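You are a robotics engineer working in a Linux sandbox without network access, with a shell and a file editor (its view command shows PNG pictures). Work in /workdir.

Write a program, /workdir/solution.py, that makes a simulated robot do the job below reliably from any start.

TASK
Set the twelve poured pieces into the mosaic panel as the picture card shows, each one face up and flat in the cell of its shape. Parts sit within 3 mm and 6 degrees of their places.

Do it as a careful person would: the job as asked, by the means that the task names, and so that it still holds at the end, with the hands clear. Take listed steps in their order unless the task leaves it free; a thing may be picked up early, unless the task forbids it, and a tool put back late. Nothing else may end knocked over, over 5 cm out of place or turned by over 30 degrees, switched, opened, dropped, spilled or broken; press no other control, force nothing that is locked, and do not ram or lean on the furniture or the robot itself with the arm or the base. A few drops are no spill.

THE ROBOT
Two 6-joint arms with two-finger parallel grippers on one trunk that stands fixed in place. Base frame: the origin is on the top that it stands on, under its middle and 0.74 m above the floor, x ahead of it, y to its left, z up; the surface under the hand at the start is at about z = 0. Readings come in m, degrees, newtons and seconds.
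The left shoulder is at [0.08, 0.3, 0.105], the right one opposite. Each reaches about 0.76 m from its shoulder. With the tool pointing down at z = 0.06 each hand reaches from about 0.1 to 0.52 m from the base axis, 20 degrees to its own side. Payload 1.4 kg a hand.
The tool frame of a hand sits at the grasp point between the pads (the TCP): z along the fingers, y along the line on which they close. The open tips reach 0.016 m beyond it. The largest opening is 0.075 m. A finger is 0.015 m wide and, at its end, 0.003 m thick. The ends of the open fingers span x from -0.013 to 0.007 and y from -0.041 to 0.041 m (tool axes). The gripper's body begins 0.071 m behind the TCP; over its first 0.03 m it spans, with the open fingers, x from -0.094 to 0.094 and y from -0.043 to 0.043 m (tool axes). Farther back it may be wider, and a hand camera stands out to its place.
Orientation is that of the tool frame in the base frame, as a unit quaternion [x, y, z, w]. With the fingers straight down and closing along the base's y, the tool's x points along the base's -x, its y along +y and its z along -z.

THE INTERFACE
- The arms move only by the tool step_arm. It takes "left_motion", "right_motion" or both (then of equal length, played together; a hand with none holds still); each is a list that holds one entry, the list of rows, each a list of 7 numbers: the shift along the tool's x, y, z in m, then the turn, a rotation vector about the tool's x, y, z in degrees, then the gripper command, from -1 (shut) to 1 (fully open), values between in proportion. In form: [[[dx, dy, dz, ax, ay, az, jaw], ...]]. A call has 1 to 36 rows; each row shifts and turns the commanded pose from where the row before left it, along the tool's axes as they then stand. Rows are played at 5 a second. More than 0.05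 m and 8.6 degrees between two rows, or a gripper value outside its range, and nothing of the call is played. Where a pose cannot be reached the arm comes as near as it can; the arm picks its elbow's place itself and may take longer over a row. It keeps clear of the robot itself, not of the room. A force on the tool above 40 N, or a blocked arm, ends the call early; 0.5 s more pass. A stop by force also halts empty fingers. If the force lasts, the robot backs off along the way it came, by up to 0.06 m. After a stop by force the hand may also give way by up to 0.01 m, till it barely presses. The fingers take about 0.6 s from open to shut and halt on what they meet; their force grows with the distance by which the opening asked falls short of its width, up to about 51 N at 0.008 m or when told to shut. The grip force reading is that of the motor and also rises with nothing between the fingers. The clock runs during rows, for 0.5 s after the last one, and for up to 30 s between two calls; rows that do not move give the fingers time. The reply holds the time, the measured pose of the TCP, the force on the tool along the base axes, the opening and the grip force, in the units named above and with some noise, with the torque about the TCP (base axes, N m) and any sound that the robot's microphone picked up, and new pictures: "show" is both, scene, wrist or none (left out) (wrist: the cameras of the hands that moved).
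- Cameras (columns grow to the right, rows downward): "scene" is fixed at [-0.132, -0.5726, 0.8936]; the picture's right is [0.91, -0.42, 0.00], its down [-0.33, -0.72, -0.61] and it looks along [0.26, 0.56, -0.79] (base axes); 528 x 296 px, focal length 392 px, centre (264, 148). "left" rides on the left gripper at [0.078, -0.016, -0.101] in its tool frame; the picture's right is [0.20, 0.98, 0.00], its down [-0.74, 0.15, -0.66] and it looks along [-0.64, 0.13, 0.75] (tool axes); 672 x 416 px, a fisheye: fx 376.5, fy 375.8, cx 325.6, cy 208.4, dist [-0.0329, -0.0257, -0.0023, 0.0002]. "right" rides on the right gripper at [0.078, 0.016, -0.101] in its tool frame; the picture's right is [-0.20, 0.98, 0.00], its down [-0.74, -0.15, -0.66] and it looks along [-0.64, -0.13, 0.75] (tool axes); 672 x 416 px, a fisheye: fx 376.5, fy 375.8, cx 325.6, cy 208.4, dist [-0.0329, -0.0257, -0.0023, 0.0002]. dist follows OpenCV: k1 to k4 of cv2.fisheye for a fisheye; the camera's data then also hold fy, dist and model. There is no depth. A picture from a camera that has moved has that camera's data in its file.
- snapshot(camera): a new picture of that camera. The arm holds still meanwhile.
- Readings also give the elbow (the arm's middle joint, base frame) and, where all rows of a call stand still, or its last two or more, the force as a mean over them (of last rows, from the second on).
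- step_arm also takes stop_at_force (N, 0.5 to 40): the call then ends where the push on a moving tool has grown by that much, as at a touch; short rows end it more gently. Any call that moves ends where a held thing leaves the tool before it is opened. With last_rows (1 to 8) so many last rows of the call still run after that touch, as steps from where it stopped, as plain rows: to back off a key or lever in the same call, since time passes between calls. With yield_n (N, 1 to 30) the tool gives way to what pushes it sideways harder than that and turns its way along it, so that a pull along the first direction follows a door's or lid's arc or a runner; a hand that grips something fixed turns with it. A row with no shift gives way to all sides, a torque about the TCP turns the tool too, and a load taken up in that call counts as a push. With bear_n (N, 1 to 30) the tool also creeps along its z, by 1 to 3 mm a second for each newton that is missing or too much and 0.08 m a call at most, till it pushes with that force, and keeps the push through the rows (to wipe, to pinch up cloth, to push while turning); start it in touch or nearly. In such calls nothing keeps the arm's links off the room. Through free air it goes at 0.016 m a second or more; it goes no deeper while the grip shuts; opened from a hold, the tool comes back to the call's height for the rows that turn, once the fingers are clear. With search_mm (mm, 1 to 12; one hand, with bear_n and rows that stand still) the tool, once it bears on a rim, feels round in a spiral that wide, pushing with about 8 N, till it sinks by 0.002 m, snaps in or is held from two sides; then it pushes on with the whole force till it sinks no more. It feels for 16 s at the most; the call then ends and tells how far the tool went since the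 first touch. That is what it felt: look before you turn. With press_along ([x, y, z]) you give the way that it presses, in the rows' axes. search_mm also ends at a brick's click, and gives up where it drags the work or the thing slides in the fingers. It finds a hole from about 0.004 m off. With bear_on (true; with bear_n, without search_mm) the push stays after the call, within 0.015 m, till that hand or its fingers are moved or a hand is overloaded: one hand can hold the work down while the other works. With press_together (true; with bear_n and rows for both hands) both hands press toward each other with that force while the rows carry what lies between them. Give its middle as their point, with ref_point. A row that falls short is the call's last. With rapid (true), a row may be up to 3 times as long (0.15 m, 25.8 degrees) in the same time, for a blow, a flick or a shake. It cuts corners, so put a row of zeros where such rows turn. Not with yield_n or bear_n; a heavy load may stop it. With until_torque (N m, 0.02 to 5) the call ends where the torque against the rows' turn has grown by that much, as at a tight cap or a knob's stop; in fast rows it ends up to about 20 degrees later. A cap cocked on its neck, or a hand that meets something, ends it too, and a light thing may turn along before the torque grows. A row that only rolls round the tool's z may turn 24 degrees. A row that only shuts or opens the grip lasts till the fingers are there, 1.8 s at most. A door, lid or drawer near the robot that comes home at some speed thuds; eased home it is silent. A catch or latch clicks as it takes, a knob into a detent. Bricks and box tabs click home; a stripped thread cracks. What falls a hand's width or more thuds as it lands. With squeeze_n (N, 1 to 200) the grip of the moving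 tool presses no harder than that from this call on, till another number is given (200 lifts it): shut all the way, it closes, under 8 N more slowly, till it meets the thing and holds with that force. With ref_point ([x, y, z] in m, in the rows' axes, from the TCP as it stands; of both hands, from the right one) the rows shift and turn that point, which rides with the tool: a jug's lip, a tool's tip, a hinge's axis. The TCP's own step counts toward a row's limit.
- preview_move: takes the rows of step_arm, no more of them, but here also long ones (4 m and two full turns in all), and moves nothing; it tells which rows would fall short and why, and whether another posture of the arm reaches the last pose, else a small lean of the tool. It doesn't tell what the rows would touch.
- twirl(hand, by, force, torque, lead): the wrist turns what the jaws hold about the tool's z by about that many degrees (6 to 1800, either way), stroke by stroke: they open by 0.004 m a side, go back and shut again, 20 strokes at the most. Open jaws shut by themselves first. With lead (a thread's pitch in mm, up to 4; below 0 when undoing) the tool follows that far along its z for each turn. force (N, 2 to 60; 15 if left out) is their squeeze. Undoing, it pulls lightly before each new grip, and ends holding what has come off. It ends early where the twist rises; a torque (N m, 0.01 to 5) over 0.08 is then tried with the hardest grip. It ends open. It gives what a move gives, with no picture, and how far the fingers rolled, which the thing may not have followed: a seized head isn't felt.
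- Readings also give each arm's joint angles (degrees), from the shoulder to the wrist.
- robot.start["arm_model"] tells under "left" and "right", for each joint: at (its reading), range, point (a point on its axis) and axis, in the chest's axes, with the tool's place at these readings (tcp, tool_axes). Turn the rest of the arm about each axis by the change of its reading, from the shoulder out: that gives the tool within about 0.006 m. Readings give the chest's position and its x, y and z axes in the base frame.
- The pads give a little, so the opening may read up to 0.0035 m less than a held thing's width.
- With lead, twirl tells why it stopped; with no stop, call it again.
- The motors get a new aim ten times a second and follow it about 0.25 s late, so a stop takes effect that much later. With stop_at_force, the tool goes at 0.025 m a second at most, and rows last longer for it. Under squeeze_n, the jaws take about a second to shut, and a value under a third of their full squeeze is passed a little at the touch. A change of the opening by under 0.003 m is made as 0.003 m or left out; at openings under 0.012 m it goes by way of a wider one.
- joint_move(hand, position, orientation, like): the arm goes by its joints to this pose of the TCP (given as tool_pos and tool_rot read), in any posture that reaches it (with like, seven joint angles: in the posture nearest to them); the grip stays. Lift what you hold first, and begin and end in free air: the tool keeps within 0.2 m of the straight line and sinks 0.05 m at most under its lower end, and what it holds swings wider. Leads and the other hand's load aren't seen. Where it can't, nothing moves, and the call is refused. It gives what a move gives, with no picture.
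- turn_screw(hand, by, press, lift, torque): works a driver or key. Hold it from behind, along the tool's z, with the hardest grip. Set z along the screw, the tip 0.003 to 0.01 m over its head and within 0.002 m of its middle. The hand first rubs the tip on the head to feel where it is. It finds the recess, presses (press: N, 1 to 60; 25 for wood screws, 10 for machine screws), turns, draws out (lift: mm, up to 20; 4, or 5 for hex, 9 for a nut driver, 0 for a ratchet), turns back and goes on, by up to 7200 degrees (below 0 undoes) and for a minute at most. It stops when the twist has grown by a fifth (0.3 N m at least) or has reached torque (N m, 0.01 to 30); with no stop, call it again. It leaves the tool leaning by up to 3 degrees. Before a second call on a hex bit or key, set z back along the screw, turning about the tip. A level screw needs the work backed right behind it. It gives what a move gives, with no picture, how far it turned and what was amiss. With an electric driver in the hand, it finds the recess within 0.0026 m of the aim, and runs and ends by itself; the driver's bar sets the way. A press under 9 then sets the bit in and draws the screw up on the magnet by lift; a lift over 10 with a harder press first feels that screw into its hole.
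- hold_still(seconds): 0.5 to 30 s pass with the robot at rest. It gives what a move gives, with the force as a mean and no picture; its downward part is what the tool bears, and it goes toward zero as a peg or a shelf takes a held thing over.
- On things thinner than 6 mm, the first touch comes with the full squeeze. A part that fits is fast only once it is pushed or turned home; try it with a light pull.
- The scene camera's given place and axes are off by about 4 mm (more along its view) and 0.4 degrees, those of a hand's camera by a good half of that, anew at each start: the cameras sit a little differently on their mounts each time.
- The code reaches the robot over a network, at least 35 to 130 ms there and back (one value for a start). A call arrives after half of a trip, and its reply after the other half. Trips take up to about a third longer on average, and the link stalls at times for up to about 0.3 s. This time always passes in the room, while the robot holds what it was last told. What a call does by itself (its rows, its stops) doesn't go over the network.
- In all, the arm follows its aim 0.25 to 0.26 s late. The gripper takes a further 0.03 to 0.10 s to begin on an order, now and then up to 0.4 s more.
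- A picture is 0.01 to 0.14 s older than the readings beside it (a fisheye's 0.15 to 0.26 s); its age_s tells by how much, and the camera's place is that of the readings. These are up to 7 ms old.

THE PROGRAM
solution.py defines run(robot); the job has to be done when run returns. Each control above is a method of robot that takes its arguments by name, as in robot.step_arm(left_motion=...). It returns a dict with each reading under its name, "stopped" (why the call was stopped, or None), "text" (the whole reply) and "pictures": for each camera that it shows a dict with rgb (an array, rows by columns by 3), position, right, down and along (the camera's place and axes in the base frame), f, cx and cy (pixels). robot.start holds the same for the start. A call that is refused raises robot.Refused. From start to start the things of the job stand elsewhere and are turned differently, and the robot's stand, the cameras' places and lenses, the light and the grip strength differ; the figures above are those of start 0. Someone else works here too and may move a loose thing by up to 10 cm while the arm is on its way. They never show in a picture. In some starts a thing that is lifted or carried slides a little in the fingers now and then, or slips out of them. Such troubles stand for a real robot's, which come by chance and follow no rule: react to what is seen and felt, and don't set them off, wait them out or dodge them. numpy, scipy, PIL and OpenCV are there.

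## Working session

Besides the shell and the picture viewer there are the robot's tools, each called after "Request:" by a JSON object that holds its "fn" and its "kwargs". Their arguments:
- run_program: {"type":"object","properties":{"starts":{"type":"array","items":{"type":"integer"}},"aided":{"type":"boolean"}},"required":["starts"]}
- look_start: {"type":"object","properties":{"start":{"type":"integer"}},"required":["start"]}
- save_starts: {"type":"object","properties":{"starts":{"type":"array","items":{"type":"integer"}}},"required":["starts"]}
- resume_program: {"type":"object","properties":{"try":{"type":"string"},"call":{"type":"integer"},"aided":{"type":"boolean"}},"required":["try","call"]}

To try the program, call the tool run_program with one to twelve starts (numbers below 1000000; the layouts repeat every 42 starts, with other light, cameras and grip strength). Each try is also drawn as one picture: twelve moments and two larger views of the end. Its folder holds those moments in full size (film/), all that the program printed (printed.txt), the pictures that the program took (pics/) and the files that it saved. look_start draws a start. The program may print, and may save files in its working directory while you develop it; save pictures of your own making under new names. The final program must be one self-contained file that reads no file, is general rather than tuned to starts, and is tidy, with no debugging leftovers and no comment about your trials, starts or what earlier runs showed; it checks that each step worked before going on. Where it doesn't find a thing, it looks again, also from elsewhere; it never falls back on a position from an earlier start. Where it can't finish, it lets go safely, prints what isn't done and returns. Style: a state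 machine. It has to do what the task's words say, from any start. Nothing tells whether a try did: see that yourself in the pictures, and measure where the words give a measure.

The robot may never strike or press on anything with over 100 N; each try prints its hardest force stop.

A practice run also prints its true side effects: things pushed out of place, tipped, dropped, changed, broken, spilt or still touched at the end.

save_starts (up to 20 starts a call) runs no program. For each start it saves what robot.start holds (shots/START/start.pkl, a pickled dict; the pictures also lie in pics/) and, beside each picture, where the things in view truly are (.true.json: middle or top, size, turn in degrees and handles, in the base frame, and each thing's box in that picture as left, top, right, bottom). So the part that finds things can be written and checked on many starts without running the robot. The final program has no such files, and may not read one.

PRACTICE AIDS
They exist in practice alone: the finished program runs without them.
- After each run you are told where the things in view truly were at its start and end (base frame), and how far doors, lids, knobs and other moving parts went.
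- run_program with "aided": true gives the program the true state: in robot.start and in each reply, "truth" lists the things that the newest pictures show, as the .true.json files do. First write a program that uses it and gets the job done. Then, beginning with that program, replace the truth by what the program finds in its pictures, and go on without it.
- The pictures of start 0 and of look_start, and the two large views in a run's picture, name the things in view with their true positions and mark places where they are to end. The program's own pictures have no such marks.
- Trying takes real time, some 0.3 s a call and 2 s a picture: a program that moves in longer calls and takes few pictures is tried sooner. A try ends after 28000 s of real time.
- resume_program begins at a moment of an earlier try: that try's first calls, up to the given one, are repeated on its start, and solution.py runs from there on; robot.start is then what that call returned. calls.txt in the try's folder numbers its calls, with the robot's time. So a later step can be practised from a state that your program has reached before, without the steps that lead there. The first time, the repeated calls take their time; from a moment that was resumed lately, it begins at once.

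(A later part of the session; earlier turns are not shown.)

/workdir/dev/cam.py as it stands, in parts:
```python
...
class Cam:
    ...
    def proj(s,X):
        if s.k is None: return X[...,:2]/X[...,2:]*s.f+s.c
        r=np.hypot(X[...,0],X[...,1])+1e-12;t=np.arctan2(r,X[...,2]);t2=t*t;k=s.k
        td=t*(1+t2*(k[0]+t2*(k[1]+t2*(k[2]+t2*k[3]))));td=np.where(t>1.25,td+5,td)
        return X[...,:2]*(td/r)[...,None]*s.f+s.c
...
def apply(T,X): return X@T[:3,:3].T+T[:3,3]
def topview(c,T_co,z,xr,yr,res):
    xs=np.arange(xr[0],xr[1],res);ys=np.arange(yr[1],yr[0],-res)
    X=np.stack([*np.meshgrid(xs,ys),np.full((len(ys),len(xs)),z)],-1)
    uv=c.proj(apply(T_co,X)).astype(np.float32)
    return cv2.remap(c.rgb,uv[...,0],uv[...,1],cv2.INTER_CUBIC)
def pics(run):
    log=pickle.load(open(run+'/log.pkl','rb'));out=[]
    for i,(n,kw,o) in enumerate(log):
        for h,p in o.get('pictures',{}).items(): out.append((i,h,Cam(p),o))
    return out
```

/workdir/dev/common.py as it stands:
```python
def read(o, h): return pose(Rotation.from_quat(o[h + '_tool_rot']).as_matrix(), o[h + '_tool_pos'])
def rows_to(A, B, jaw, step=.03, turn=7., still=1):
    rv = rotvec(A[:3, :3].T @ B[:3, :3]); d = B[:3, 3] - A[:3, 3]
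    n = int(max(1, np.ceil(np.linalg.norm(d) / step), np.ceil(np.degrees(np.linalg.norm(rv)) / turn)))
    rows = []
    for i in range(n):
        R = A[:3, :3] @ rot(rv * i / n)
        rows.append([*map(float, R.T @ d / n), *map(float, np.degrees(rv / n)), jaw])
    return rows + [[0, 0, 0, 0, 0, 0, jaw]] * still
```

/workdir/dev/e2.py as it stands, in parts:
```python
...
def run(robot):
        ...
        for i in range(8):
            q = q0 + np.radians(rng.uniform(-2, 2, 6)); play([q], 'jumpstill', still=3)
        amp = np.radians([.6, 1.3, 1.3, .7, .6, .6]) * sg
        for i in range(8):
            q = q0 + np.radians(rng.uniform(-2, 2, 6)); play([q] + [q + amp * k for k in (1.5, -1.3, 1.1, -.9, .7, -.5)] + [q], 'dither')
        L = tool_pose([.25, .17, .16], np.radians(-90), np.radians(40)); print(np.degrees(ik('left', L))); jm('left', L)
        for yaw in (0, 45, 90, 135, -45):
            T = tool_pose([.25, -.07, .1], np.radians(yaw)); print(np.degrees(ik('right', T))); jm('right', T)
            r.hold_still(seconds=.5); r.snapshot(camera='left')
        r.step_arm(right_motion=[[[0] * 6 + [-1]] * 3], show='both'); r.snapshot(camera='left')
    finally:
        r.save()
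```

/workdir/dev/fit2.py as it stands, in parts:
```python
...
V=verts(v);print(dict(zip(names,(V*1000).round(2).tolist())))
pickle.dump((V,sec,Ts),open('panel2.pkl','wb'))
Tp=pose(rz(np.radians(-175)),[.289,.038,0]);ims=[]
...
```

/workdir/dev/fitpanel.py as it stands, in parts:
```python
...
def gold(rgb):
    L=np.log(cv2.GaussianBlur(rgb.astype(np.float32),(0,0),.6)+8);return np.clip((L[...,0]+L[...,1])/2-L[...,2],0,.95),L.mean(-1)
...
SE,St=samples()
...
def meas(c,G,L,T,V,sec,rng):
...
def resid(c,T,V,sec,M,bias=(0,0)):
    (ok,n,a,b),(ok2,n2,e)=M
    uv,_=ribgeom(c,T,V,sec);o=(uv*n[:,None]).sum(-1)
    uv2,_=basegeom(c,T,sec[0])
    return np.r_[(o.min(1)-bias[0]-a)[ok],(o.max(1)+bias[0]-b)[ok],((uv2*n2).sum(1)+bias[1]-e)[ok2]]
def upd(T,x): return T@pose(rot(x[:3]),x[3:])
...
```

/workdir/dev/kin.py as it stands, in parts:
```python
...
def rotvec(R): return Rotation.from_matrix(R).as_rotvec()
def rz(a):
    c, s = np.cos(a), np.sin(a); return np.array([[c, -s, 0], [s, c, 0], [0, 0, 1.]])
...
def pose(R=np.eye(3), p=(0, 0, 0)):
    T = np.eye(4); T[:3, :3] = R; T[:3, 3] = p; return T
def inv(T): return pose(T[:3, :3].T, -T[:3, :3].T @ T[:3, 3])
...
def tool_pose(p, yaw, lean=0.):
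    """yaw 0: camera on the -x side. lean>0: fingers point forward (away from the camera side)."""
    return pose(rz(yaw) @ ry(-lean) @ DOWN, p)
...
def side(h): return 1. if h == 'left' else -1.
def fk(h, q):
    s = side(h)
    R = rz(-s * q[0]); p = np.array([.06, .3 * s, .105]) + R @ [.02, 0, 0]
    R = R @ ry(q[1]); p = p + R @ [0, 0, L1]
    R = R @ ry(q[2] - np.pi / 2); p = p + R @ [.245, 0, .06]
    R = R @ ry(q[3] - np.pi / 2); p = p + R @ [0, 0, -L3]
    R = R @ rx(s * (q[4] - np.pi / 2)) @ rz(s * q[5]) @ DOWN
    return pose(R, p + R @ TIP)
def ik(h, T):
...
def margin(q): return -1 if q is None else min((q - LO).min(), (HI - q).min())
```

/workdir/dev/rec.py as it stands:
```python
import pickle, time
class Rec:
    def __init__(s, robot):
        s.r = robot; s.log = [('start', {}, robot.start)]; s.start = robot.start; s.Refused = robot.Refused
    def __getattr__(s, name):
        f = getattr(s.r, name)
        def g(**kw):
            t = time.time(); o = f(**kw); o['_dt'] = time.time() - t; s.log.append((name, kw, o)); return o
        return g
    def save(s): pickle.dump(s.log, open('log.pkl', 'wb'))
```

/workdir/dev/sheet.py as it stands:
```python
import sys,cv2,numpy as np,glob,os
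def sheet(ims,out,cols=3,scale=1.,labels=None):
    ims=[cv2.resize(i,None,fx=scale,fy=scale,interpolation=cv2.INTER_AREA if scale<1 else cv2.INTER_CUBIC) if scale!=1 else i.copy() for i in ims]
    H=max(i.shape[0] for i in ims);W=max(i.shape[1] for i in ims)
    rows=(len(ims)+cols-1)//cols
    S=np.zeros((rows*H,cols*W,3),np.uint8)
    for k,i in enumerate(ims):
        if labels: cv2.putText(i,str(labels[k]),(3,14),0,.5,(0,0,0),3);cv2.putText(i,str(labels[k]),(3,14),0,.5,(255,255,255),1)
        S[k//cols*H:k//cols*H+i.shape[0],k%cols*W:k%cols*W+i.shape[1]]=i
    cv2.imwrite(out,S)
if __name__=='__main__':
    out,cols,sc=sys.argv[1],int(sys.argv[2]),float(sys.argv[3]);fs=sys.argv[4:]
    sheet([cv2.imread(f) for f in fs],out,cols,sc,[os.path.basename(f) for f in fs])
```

View /tmp/a.png

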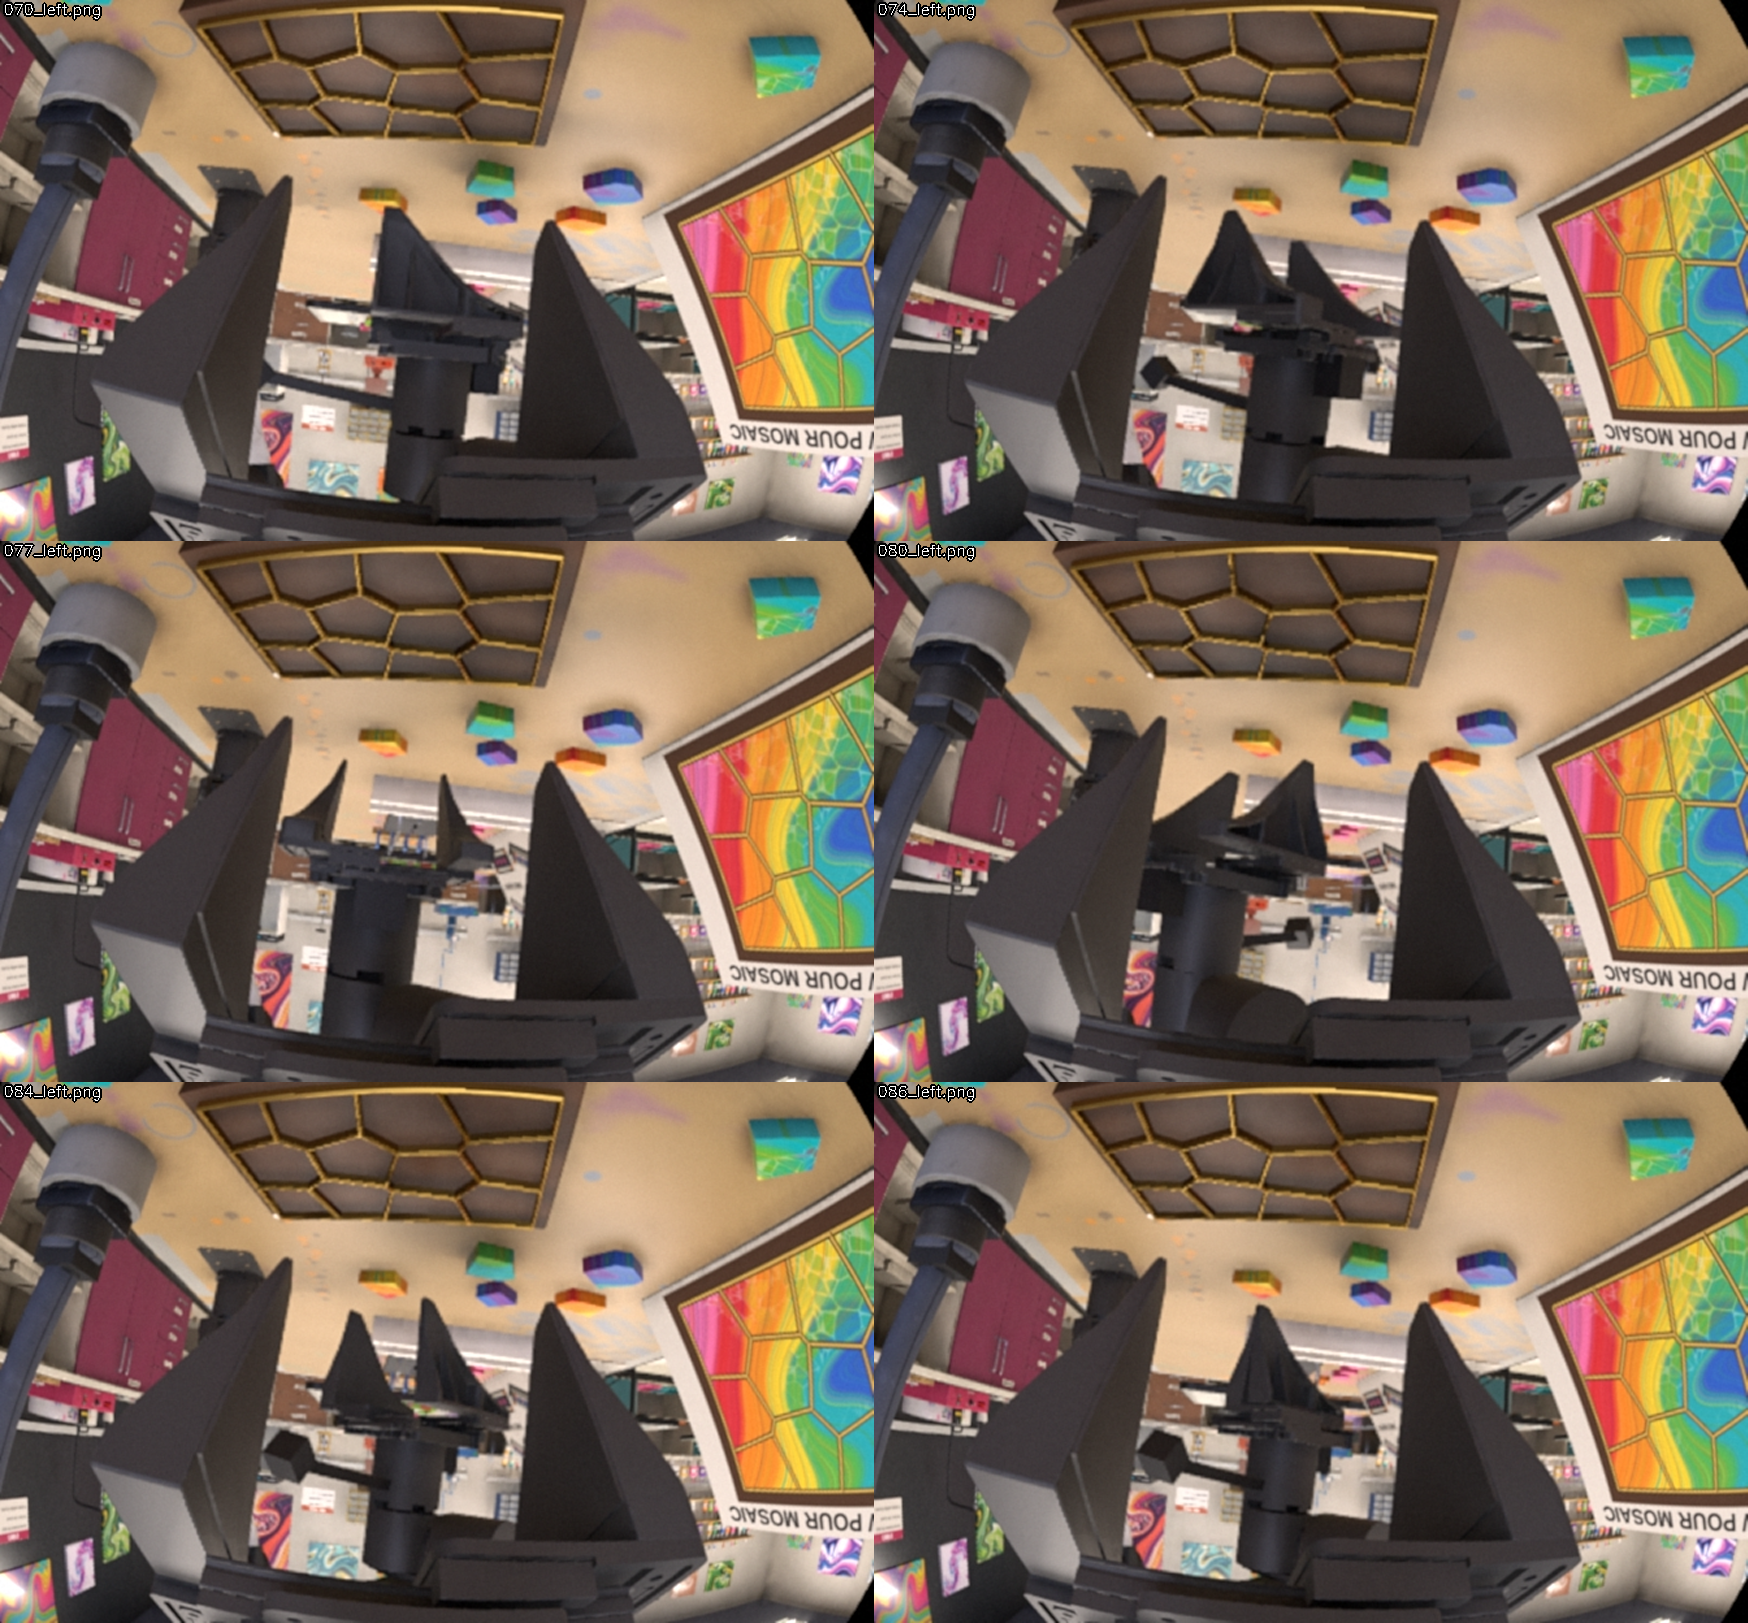

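```bash
cd /workdir/dev; cat > t.py <<'E'
from fitpanel import *
log=pickle.load(open('../runs/007_start2/log.pkl','rb'))
V,sec,_=pickle.load(open('panel2.pkl','rb'));sec=np.array([.015,.00115,.0200,.0003,.021])
Tp=pose(rz(np.radians(13)),[.233,.03,0])
def read(o, h): return pose(Rotation.from_quat(o[h + '_tool_rot']).as_matrix(), o[h + '_tool_pos'])
def track(c,T,wide):
    G,L=gold(c.rgb)
    if wide:
        Gb=cv2.GaussianBlur((G>.7).astype(np.float32),(0,0),3);best=(-1,)
        for dx in np.arange(-.02,.0201,.002):
            for dy in np.arange(-.02,.0201,.002):
                for a in (-4,-2,0,2,4):
                    T2=T@pose(rz(np.radians(a)),[dx,dy,0]);A,B=V[SE[:,0]],V[SE[:,1]];uv=c.proj(apply(T2,np.c_[A+(B-A)*St[:,None],St*0+.019]))
                    s=map_coordinates(Gb,uv.T[::-1],order=1).sum()
                    if s>best[0]: best=(s,T2)
        T=best[1]
    for rng in ((12,10,8,6,4,2) if wide else (8,4,2)):
        M=meas(c,G,L,T,V,sec,rng);M[1][0][:]=False;r=least_squares(lambda x:resid(c,upd(T,x),V,sec,M,(.3,0)),np.zeros(6),loss='cauchy',f_scale=rng/4,x_scale=[.01]*3+[.001]*3);T=upd(T,r.x)
    return T,np.median(abs(r.fun)),len(r.fun)
E=np.eye(4);first=True
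for n,kw,o in log:
    if o.get('tag')=='stair':
        c=Cam(o['pictures']['left']);T,m,k=track(c,inv(E@c.T)@Tp,first);first=False
        W=Tp@inv(T);E=W@inv(c.T);tool=read(o,'left');tt=E@tool
        print(np.degrees(o['qcmd'][0])[0].round(1),'tcp err',1000*(tt[:3,3]-tool[:3,3]),'deg',np.degrees(rotvec(E[:3,:3])),round(m,2),k,c.T[:3,3]*1000,o['pictures']['left']['age_s'])
ims=[];last=None
for n,kw,o in log:
    if 'right_tool_pos' in o: last=o
    if n=='snapshot':
        c=Cam(o['pictures']['left']);Tt=inv(c.T)@read(last,'right');k=len(ims)
        if k==0: Pl=pose(np.array([[1,0,0],[0,0,1],[0,-1,0.]]))
        else: Pl=pose(np.array([[0,0,1],[1,0,0],[0,1,0.]]))
        if k==0: Pl=pose(np.array([[1,0,0],[0,0,1],[0,-1,0.]]))
        else: Pl=pose(np.array([[0,0,-1],[1,0,0],[0,-1,0.]]))
        im=topview(c,Tt@Pl,0,(-.13,.13),(-.04,.22),.0003)[...,::-1];im=(255*(im/255.)**.6).astype(np.uint8)
        for x in np.arange(-.12,.121,.02):
            u=int((x+.13)/.0003);cv2.line(im,(u,0),(u,866),(0,255,0) if abs(x)>1e-6 else (0,0,255));cv2.putText(im,'%d'%round(x*1000),(u+2,860),0,.4,(0,0,255))
        for x in np.arange(-.02,.221,.02):
            u=int((.22-x)/.0003);cv2.line(im,(0,u),(866,u),(0,255,0) if abs(x)>1e-6 else (0,0,255));cv2.putText(im,'%d'%round(x*1000),(2,u-2),0,.4,(0,0,255))
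        ims.append(im)
sheet([ims[0],ims[2]],'/tmp/a.png',2)
E
python3 t.py
```

```text
46.0 tcp err [2.64 3.03 0.99] deg [ 1.12 -1.08 -2.54] 0.34 652 [226.3 117.2 179.8] 0.22
46.4 tcp err [3.88 4.06 1.16] deg [ 1.16 -0.98 -2.36] 0.38 668 [225.4 116.6 180.6] 0.237
46.8 tcp err [3.22 4.2  1.29] deg [ 1.24 -0.96 -2.36] 0.37 650 [225.4 113.9 181.5] 0.222
47.2 tcp err [3.51 3.74 1.52] deg [ 0.81 -1.12 -2.45] 0.37 650 [223.6 111.9 181.8] 0.24
47.6 tcp err [4.11 3.73 1.11] deg [ 0.89 -1.14 -2.37] 0.38 636 [222.9 109.5 181.9] 0.224
48.0 tcp err [3.97 3.74 0.9 ] deg [ 0.44 -1.14 -2.35] 0.41 674 [221.9 107.6 182.6] 0.219
47.6 tcp err [2.78 2.86 1.68] deg [ 1.04 -1.21 -2.76] 0.38 676 [223.  108.4 181.1] 0.236
47.2 tcp err [2.02 2.05 1.16] deg [ 1.11 -1.09 -2.74] 0.37 678 [223.4 110.1 180.3] 0.221
46.8 tcp err [1.91 2.6  0.66] deg [ 1.34 -1.06 -2.72] 0.37 660 [224.3 111.7 180.8] 0.239
46.4 tcp err [2.11 3.02 0.99] deg [ 1.33 -1.   -2.68] 0.38 672 [224.7 114.  181.1] 0.223
46.0 tcp err [2.17 2.14 0.87] deg [ 1.76 -0.79 -2.48] 0.36 684 [225.5 117.2 180.6] 0.241
45.6 tcp err [1.27 2.34 0.36] deg [ 1.54 -1.12 -2.76] 0.34 670 [227.1 119.2 181. ] 0.226
45.2 tcp err [1.55 2.06 1.09] deg [ 1.61 -1.08 -2.69] 0.37 690 [228.5 120.9 180.4] 0.243
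44.8 tcp err [1.7  2.85 0.48] deg [ 2.   -1.15 -2.74] 0.35 668 [229.8 122.5 180.4] 0.228
44.4 tcp err [2.29 2.99 0.11] deg [ 1.76 -0.61 -2.61] 0.36 662 [229.5 123.8 180.3] 0.222
44.0 tcp err [2.07 2.9  1.1 ] deg [ 1.45 -1.07 -2.58] 0.37 660 [232.  126.7 179.4] 0.217
43.6 tcp err [1.99 2.75 1.  ] deg [ 1.62 -1.01 -2.65] 0.4 672 [233.3 128.4 178.4] 0.235
43.2 tcp err [2.04 3.06 0.18] deg [ 1.64 -0.87 -2.59] 0.37 660 [233.6 130.8 178.5] 0.219
43.6 tcp err [3.24 3.91 1.03] deg [ 1.37 -0.83 -2.26] 0.38 664 [232.8 129.7 179.6] 0.237
44.0 tcp err [3.33 3.81 1.06] deg [ 1.41 -0.85 -2.32] 0.38 646 [231.5 128.4 179.6] 0.221
44.4 tcp err [3.93 4.89 1.1 ] deg [ 1.41 -0.91 -2.34] 0.36 654 [231.  126.  180.5] 0.239
44.8 tcp err [3.15 3.82 0.82] deg [ 1.34 -0.92 -2.34] 0.37 660 [229.9 124.6 180.9] 0.224
45.2 tcp err [3.67 3.87 0.59] deg [ 1.14 -1.08 -2.34] 0.36 642 [228.7 121.6 181.2] 0.218
45.6 tcp err [3.44 3.76 1.08] deg [ 1.17 -1.06 -2.36] 0.35 630 [227.6 119.8 181. ] 0.236
46.0 tcp err [2.84 3.08 0.9 ] deg [ 0.86 -0.99 -2.47] 0.37 630 [228.2 118.5 181.1] 0.22
46.4 tcp err [3.83 3.73 1.29] deg [ 1.01 -1.16 -2.38] 0.37 626 [226.4 116.6 181. ] 0.238
46.8 tcp err [3.44 3.77 1.24] deg [ 1.01 -1.14 -2.41] 0.33 646 [225.4 114.7 180.8] 0.223
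```

View /tmp/a.png

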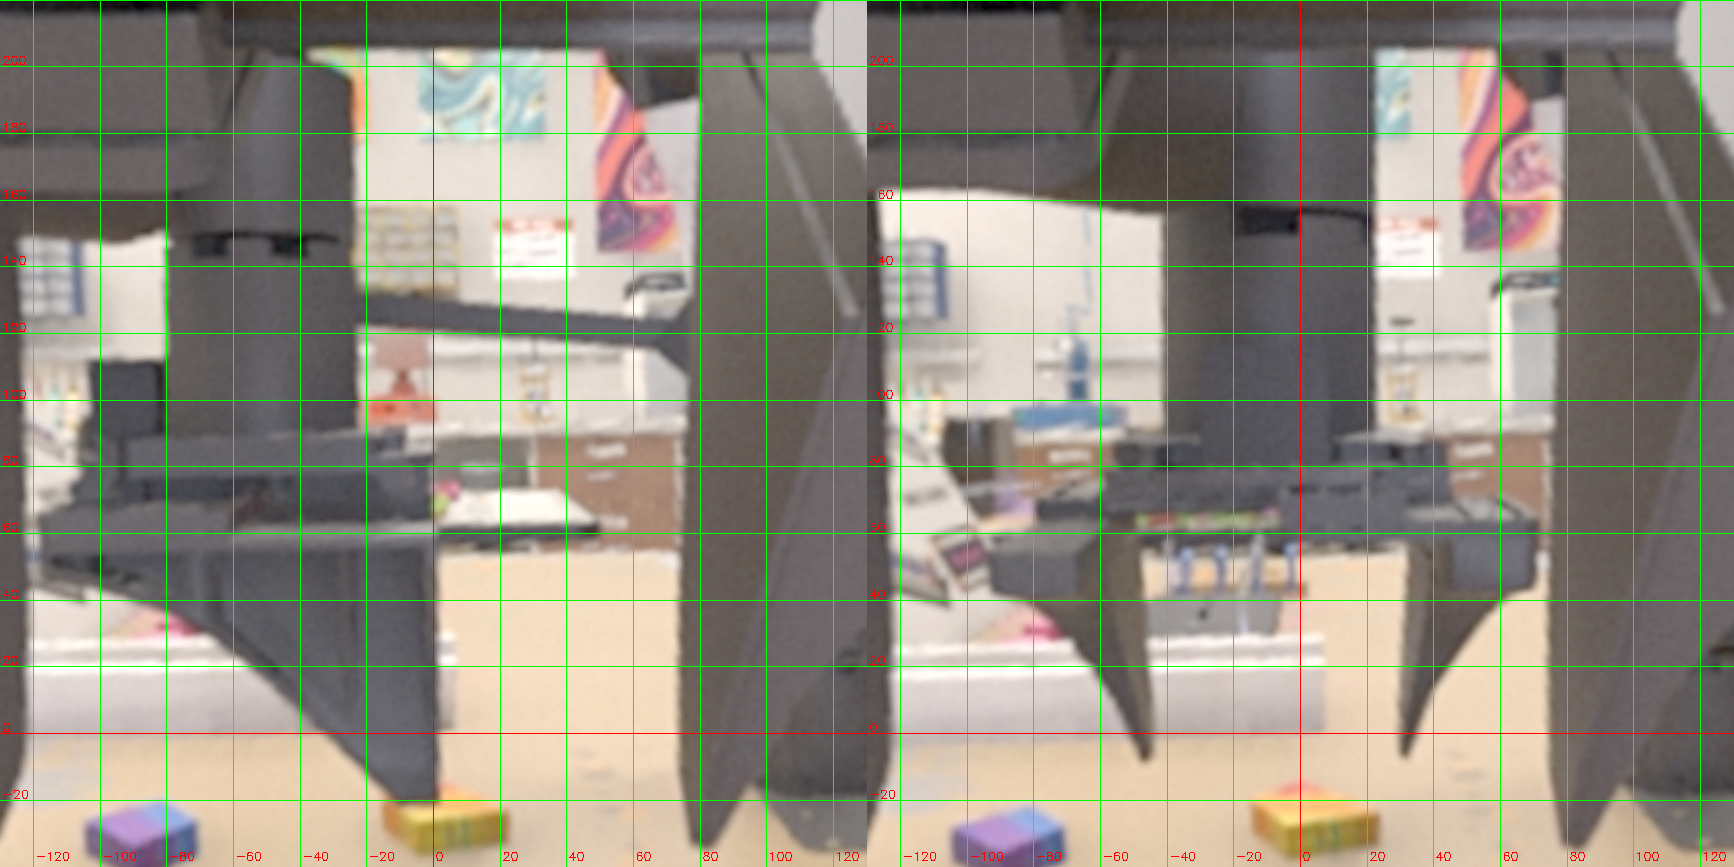

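```bash
cd /workdir; cat >> dev/common.py <<'E'
def rel(A, B, jaw):
    D = inv(A) @ B
    return [*map(float, D[:3, 3]), *map(float, np.degrees(rotvec(D[:3, :3]))), float(jaw)]
def joint_rows(h, A, B, jaw):
    qa, qb = ik(h, A), ik(h, B)
    for n in range(1, 34):
        Ts = [A] + [fk(h, qa + (qb - qa) * k / n) for k in range(1, n)] + [B]
        rows = [rel(a, b, jaw) for a, b in zip(Ts, Ts[1:])]
        if all(np.linalg.norm(r[:3]) < .07 and np.linalg.norm(r[3:6]) < 17 for r in rows): break
    return rows
E
cat > dev/e3.py <<'E'
def run(robot):
    r = Rec(robot); np.set_printoptions(precision=2, suppress=True, linewidth=150)
    truth = r.start['truth']
    cmd = {}
    def jm(h, T):
        cmd[h] = T
        return r.joint_move(hand=h, position=T[:3, 3].tolist(), orientation=Rotation.from_matrix(T[:3, :3]).as_quat().tolist(), like=np.insert(np.degrees(ik(h, T)), 2, 0).tolist())
    def go(goals, jaw, tag, show='wrist'):
        rows = {h: sum([joint_rows(h, a, b, jaw) for a, b in zip([cmd[h]] + T, T)], []) for h, T in goals.items()}
        n = max(len(v) for v in rows.values()) + 2
        o = r.step_arm(**{h + '_motion': [v + [[0] * 6 + [jaw]] * (n - len(v))] for h, v in rows.items()}, rapid=True, show=show); o['tag'] = tag
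        for h, T in goals.items():
            cmd[h] = T[-1]; print(tag, h, o['time_s'], o['stopped'], 1000 * (read(o, h)[:3, 3] - T[-1][:3, 3]))
        return o
    try:
        Q = lambda h, *q: fk(h, np.radians(q))
        for h in ('left', 'right'): jm(h, Q(h, 0, -10, 105, 85, 90, 0))
        inner = lambda h, a: Q(h, a, -5, 100, 85, 50, -90)
        outer = lambda h, a: Q(h, a, -5, 100, 85, 130, 90)
        for h in ('left', 'right'):
            for f in (inner, outer): print(h, f(h, 0)[:3, 3], f(h, 0)[:3, :3] @ [-.64, .13 * side(h), .75], (f(h, 0) @ [.078, -.016 * side(h), -.101, 1]))
        go({'left': [inner('left', 0)], 'right': [outer('right', 0)]}, -1, 'survey')
        go({'left': [inner('left', 35)], 'right': [outer('right', -35)]}, -1, 'survey')
        go({'left': [outer('left', 0)], 'right': [inner('right', 0)]}, -1, 'survey')
        go({'left': [outer('left', -35)], 'right': [inner('right', 35)]}, -1, 'survey')
        for jaw in (1, .5, 0, -.5, -1):
            go({h: [tool_pose([.2, .45 * side(h), .05], .9 * side(h), -.3)] if h == 'left' else [tool_pose([.2, -.24, .07], .5, -.3)] for h in cmd}, jaw, 'jaw')
        home = {h: Q(h, -20, -10, 105, 85, 90, 0) for h in cmd}
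        for h in cmd:
            go({k: [home[k]] for k in cmd}, 1, 'home', 'none')
            for t in truth:
                c = np.array(t['centre']); d = c[:2] - [.06, .3 * side(h)]
                if 'piece' not in t['name'] or c[1] * side(h) < 0 or c[0] > .46 or np.hypot(*d) < .16 or np.hypot(*c[:2]) < .15: continue
                for turn, z in ((-.9, .05), (.9, .045)):
                    T = tool_pose([c[0], c[1], z], np.arctan2(d[1], d[0]) + turn, 0)
                    if margin(ik(h, T)) < .05: continue
                    up = lambda T: pose(p=[0, 0, .1 - T[2, 3]]) @ T
                    far = np.linalg.norm(cmd[h][:2, 3] - c[:2]) > .02
                    if far and (ik(h, up(T)) is None or ik(h, up(cmd[h])) is None): continue
                    go({h: [up(cmd[h]), up(T), T] if far else [T]}, 1, 'piece')
            go({h: [pose(p=[0, 0, .04]) @ cmd[h], home[h]]}, 1, 'home', 'none')
    finally:
        r.save()
E
cat dev/kin.py dev/rec.py dev/common.py dev/e3.py > solution.py; python3 -c "
exec(open('solution.py').read())
for q in [(0,-5,100,85,50,-90),(0,-5,100,85,130,90),(0,-5,100,85,50,90)]:
    T=fk('left',np.radians(q));print(T[:3,3],T[:3,:3]@[-.64,.13,.75],T@[.078,-.016,-.101,1])
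"
```

```text
[0.30628793 0.22681038 0.17673808] [ 0.13       -0.97235915 -0.16314926] [0.29028793 0.35148339 0.20397113 1.        ]
[0.30628793 0.37318962 0.17673808] [-0.13        0.97235915 -0.16314926] [0.32228793 0.24851661 0.20397113 1.        ]
[0.30628793 0.15939847 0.23330339] [-0.13        0.00817774 -0.9859174 ] [0.32228793 0.16456855 0.36081131 1.        ]
```

```bash
cd /workdir; sed -i 's/85, 50, -90)/85, 50, 90)/; s/85, 130, 90)/85, 130, -90)/' dev/e3.py; cat dev/kin.py dev/rec.py dev/common.py dev/e3.py > solution.py
```

```text
(no output)
```

Request:
{"fn": "run_program", "kwargs": {"starts": [21,6], "aided": true}}

```text
start 21: the program ran to its end; ended at 88 s after 39 calls; force stops 0; side effects: none; picture: runs/008_start21/film.png
truly, at the start (base frame, m): mosaic panel middle [0.339, 0.013, 0.011], turned -88.0 degrees; poured mosaic piece middle [0.305, -0.217, 0.008], turned 76.0 degrees; poured mosaic piece middle [0.447, 0.338, 0.008], turned -146.0 degrees; poured mosaic piece middle [0.166, -0.117, 0.008], turned -43.0 degrees; poured mosaic piece middle [0.173, 0.078, 0.008], turned 48.0 degrees; poured mosaic piece middle [0.222, -0.235, 0.008], turned 4.0 degrees; poured mosaic piece middle [0.243, 0.283, 0.008], turned -153.0 degrees; poured mosaic piece middle [0.371, 0.212, 0.008], turned -166.0 degrees; poured mosaic piece middle [0.188, 0.177, 0.008], turned -63.0 degrees; poured mosaic piece middle [0.436, -0.324, 0.008], turned 12.0 degrees; poured mosaic piece middle [0.304, -0.303, 0.008], turned -140.0 degrees; poured mosaic piece middle [0.323, 0.427, 0.008], turned -17.0 degrees; poured mosaic piece middle [0.433, -0.165, 0.008], turned -44.0 degrees; grooved mold wall middle [0.38, -0.42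, 0.02], turned -180.0 degrees; grooved mold wall middle [0.38, -0.495, 0.02], turned -180.0 degrees; paint bottle middle [0.64, 0.41, 0.093], turned -100.0 degrees
truly, at the end (base frame, m): mosaic panel middle [0.339, 0.013, 0.011], turned -88.0 degrees; poured mosaic piece middle [0.305, -0.217, 0.008], turned 76.0 degrees; poured mosaic piece middle [0.447, 0.338, 0.008], turned -146.0 degrees; poured mosaic piece middle [0.166, -0.117, 0.008], turned -43.0 degrees; poured mosaic piece middle [0.222, -0.235, 0.008], turned 4.0 degrees; poured mosaic piece middle [0.268, 0.222, 0.008], turned -154.0 degrees; poured mosaic piece middle [0.371, 0.212, 0.008], turned -166.0 degrees; poured mosaic piece middle [0.188, 0.177, 0.008], turned -63.0 degrees; poured mosaic piece middle [0.436, -0.324, 0.008], turned 12.0 degrees; poured mosaic piece middle [0.304, -0.303, 0.008], turned -140.0 degrees; poured mosaic piece middle [0.323, 0.427, 0.008], turned -17.0 degrees; poured mosaic piece middle [0.433, -0.165, 0.008], turned -44.0 degrees; grooved mold wall middle [0.38, -0.42, 0.02], turned -180.0 degrees; grooved mold wall middle [0.38, -0.495, 0.02], turned -180.0 degrees; round mold core middle [0.47, -0.64, 0.009], turned -90.0 degrees; mold base plate middle [0.34, -0.72, 0.038], turned -90.0 degrees
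left [0.31 0.16 0.23] [-0.13  0.01 -0.99] [0.32 0.16 0.36 1.  ]
left [0.31 0.44 0.23] [ 0.13 -0.01 -0.99] [0.29 0.44 0.36 1.  ]
right [ 0.31 -0.16  0.23] [-0.13 -0.01 -0.99] [ 0.32 -0.16  0.36  1.  ]
right [ 0.31 -0.44  0.23] [ 0.13  0.01 -0.99] [ 0.29 -0.44  0.36  1.  ]
survey left 4.6 None [-0.59  0.7  -0.4 ]
survey right 4.6 None [-1.39  0.7  -1.  ]
survey left 6.3 None [-1.1   0.54  1.5 ]
survey right 6.3 None [-0.1   1.14  1.7 ]
survey left 9.5 None [ 0.91 -0.2  -1.2 ]
survey right 9.5 None [ 1.51 -1.2  -0.6 ]
survey left 11.1 None [ 0.4  -0.44 -1.1 ]
survey right 11.1 None [-0.5  -0.44  1.5 ]
jaw left 13.6 None [0.3 0.2 0.6]
jaw right 13.6 None [0.7 0.6 1.8]
jaw left 15.0 None [0.3 0.2 0.6]
jaw right 15.0 None [0.5 0.4 1. ]
jaw left 16.4 None [0.4 0.1 0.6]
jaw right 16.4 None [0.6 0.  1. ]
jaw left 17.9 None [0.3 0.1 0.6]
jaw right 17.9 None [ 0.1 -0.5  0.8]
jaw left 19.3 None [0.3 0.  0.5]
jaw right 19.3 None [ 0.3 -0.2  0.7]
home left 21.1 None [ 1.27 -0.38 -1.71]
home right 21.1 None [ 2.57 -1.92 -2.21]
piece left 23.3 None [ 1.6 -0.4  1.2]
piece left 25.8 None [ 0.7 -1.3  0.8]
piece left 29.4 None [ 1.5 -0.9  2.1]
piece left 31.8 None [0.5 0.7 1.2]
piece left 34.0 None [1.6 0.3 1.8]
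piece left 36.5 None [ 1.6 -0.5  1.4]
piece left 39.3 None [1.7 0.2 2.3]
piece left 41.7 None [0.1 0.  1.4]
piece left 44.8 None [ 0.2 -0.4  1.4]
piece left 47.2 None [ 0.4 -0.3  1.2]
piece left 49.6 None [2.3 0.6 1.4]
piece left 52.0 None [ 1.8 -0.5  1.6]
home left 54.1 None [2.77 0.92 0.49]
home left 55.3 None [2.77 0.92 0.49]
home right 55.3 None [ 2.87 -2.12 -1.41]
piece right 57.3 None [ 1.3 -0.4  2.3]
piece right 59.8 None [ 1.4 -1.1  0.9]
piece right 62.0 None [1.4 0.5 1.8]
piece right 64.4 None [0.8 0.9 1.4]
piece right 67.6 None [ 1.3 -0.2  1.4]
piece right 70.1 None [ 1.2 -0.3  1. ]
piece right 73.1 None [ 0.6 -1.4  2.2]
piece right 75.5 None [ 0.1 -1.5  1.2]
piece right 78.1 None [1.3 0.7 1.6]
piece right 80.5 None [ 1.1 -1.1  1.4]
piece right 83.0 None [ 2.9 -0.8  3.1]
piece right 85.4 None [ 1.7 -0.7  2. ]
home right 87.8 None [ 2.37 -0.42  0.39]

start 6: the program ran to its end; ended at 71 s after 33 calls; force stops 0; side effects: none; picture: runs/008_start6/film.png
truly, at the start (base frame, m): mosaic panel middle [0.334, 0.045, 0.011], turned -90.0 degrees; poured mosaic piece middle [0.477, 0.107, 0.008], turned 129.0 degrees; poured mosaic piece middle [0.395, 0.238, 0.008], turned 169.0 degrees; poured mosaic piece middle [0.375, -0.26, 0.008], turned -149.0 degrees; poured mosaic piece middle [0.249, 0.369, 0.008], turned -77.0 degrees; poured mosaic piece middle [0.138, 0.034, 0.008], turned 57.0 degrees; poured mosaic piece middle [0.229, 0.257, 0.008], turned -155.0 degrees; poured mosaic piece middle [0.413, 0.454, 0.008], turned -169.0 degrees; poured mosaic piece middle [0.173, 0.144, 0.008], turned 52.0 degrees; poured mosaic piece middle [0.256, -0.168, 0.008], turned 73.0 degrees; poured mosaic piece middle [0.179, -0.245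, 0.008], turned -75.0 degrees; poured mosaic piece middle [0.424, 0.341, 0.008], turned -147.0 degrees; poured mosaic piece middle [0.435, -0.127, 0.008], turned 50.0 degrees; grooved mold wall middle [0.38, -0.42, 0.02], turned -180.0 degrees; grooved mold wall middle [0.38, -0.495, 0.02], turned -180.0 degrees; paint bottle middle [0.64, 0.41, 0.093], turned -100.0 degrees
truly, at the end (base frame, m): mosaic panel middle [0.334, 0.045, 0.011], turned -90.0 degrees; poured mosaic piece middle [0.477, 0.107, 0.008], turned 129.0 degrees; poured mosaic piece middle [0.395, 0.238, 0.008], turned 169.0 degrees; poured mosaic piece middle [0.375, -0.26, 0.008], turned -149.0 degrees; poured mosaic piece middle [0.249, 0.369, 0.008], turned -77.0 degrees; poured mosaic piece middle [0.138, 0.034, 0.008], turned 57.0 degrees; poured mosaic piece middle [0.229, 0.257, 0.008], turned -155.0 degrees; poured mosaic piece middle [0.413, 0.454, 0.008], turned -169.0 degrees; poured mosaic piece middle [0.173, 0.144, 0.008], turned 52.0 degrees; poured mosaic piece middle [0.256, -0.168, 0.008], turned 73.0 degrees; poured mosaic piece middle [0.179, -0.245, 0.008], turned -75.0 degrees; poured mosaic piece middle [0.424, 0.341, 0.008], turned -147.0 degrees; poured mosaic piece middle [0.435, -0.127, 0.008], turned 50.0 degrees; grooved mold wall middle [0.38, -0.42, 0.02], turned -180.0 degrees; grooved mold wall middle [0.38, -0.495, 0.02], turned -180.0 degrees; mold base plate middle [0.34, -0.72, 0.038], turned -90.0 degrees
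left [0.31 0.16 0.23] [-0.13  0.01 -0.99] [0.32 0.16 0.36 1.  ]
left [0.31 0.44 0.23] [ 0.13 -0.01 -0.99] [0.29 0.44 0.36 1.  ]
right [ 0.31 -0.16  0.23] [-0.13 -0.01 -0.99] [ 0.32 -0.16  0.36  1.  ]
right [ 0.31 -0.44  0.23] [ 0.13  0.01 -0.99] [ 0.29 -0.44  0.36  1.  ]
survey left 4.5 None [-0.69  0.5  -1.3 ]
survey right 4.5 None [ 0.21  1.7  -0.3 ]
survey left 6.1 None [1.4  0.44 0.1 ]
survey right 6.1 None [ 2.5  -1.46 -0.1 ]
survey left 9.3 None [ 0.81 -1.7  -0.5 ]
survey right 9.3 None [-0.69 -0.6  -1.4 ]
survey left 10.9 None [ 0.1  -0.34  1.3 ]
survey right 10.9 None [ 1.8   1.66 -0.3 ]
jaw left 13.3 None [ 0.4 -0.1  1.7]
jaw right 13.3 None [0.1 1.7 0.3]
jaw left 14.7 None [ 0.5 -0.6  0.2]
jaw right 14.7 None [0.3 1.2 0.2]
jaw left 16.0 None [ 0.7 -0.8  0.3]
jaw right 16.0 None [0.4 1.1 0. ]
jaw left 17.4 None [ 0.8 -0.9  0.3]
jaw right 17.4 None [0.5 1.  0. ]
jaw left 18.8 None [ 0.8 -0.9  0.3]
jaw right 18.8 None [ 0.7  0.9 -0.1]
home left 20.6 None [ 1.87 -0.78 -1.61]
home right 20.6 None [ 0.77 -1.32 -2.51]
piece left 22.9 None [ 0.8 -0.1  1.2]
piece left 25.3 None [ 0.  -1.7  2.3]
piece left 27.7 None [1.1 0.6 1.4]
piece left 30.0 None [ 0.7 -0.5  1.3]
piece left 33.2 None [ 1.3 -0.1  1.3]
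piece left 35.6 None [-0.5 -0.3  0.6]
piece left 38.0 None [0.9 0.4 1.3]
piece left 40.3 None [ 0.9 -0.6  1.9]
piece left 43.9 None [ 0.5 -0.2  1.5]
piece left 46.3 None [0.8 0.3 1.6]
piece left 48.9 None [0.1 1.3 1.3]
piece left 51.2 None [ 1.3 -0.8  2.2]
home left 53.2 None [ 1.17  1.22 -0.11]
home left 54.4 None [ 1.07  1.22 -0.11]
home right 54.4 None [ 0.77 -1.22 -1.71]
piece right 56.3 None [ 0.7 -0.8  0.8]
piece right 58.7 None [ 0.9 -0.6  1.1]
piece right 61.1 None [2.1 1.  1.5]
piece right 63.5 None [0.6 0.1 0.7]
piece right 66.4 None [-0.7  2.1  0.3]
piece right 68.8 None [ 0.2 -1.5  0.1]
home right 71.4 None [ 2.07 -0.32  0.69]
```

```bash
cd /workdir; ls -l --time-style=full-iso runs/*start21 runs/*start6; R=$(ls -d runs/*start21 | tail -1); python3 dev/sheet.py /tmp/a.png 3 .9 $(ls $R/pics/*.png | grep -v 000_ | head -n 12)
```

```text
runs/008_start21:
total 38384
-rw-r--r-- 1 agent agent      731 1970-01-01 00:00:00.000000000 +0000 calls.txt
drwxr-xr-x 2 agent agent     4096 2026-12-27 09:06:54.992230179 +0000 film
-rw-r--r-- 1 agent agent  1684754 1970-01-01 00:00:00.000000000 +0000 film.png
-rw-r--r-- 1 agent agent 37591867 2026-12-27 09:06:42.988229605 +0000 log.pkl
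drwxr-xr-x 2 agent agent     4096 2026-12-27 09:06:40.678283952 +0000 pics
-rw-r--r-- 1 agent agent     2084 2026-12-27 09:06:42.969797707 +0000 printed.txt
-rw-r--r-- 1 agent agent     6554 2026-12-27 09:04:11.430597316 +0000 solution.py

runs/008_start6:
total 33372
-rw-r--r-- 1 agent agent      617 1970-01-01 00:00:00.000000000 +0000 calls.txt
drwxr-xr-x 2 agent agent     4096 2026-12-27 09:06:19.168228466 +0000 film
-rw-r--r-- 1 agent agent  1614376 1970-01-01 00:00:00.000000000 +0000 film.png
-rw-r--r-- 1 agent agent 32526611 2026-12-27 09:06:09.444228002 +0000 log.pkl
drwxr-xr-x 2 agent agent     4096 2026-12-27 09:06:07.315648338 +0000 pics
-rw-r--r-- 1 agent agent     1871 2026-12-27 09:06:09.429867509 +0000 printed.txt
-rw-r--r-- 1 agent agent     6554 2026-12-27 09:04:06.600115278 +0000 solution.py
```

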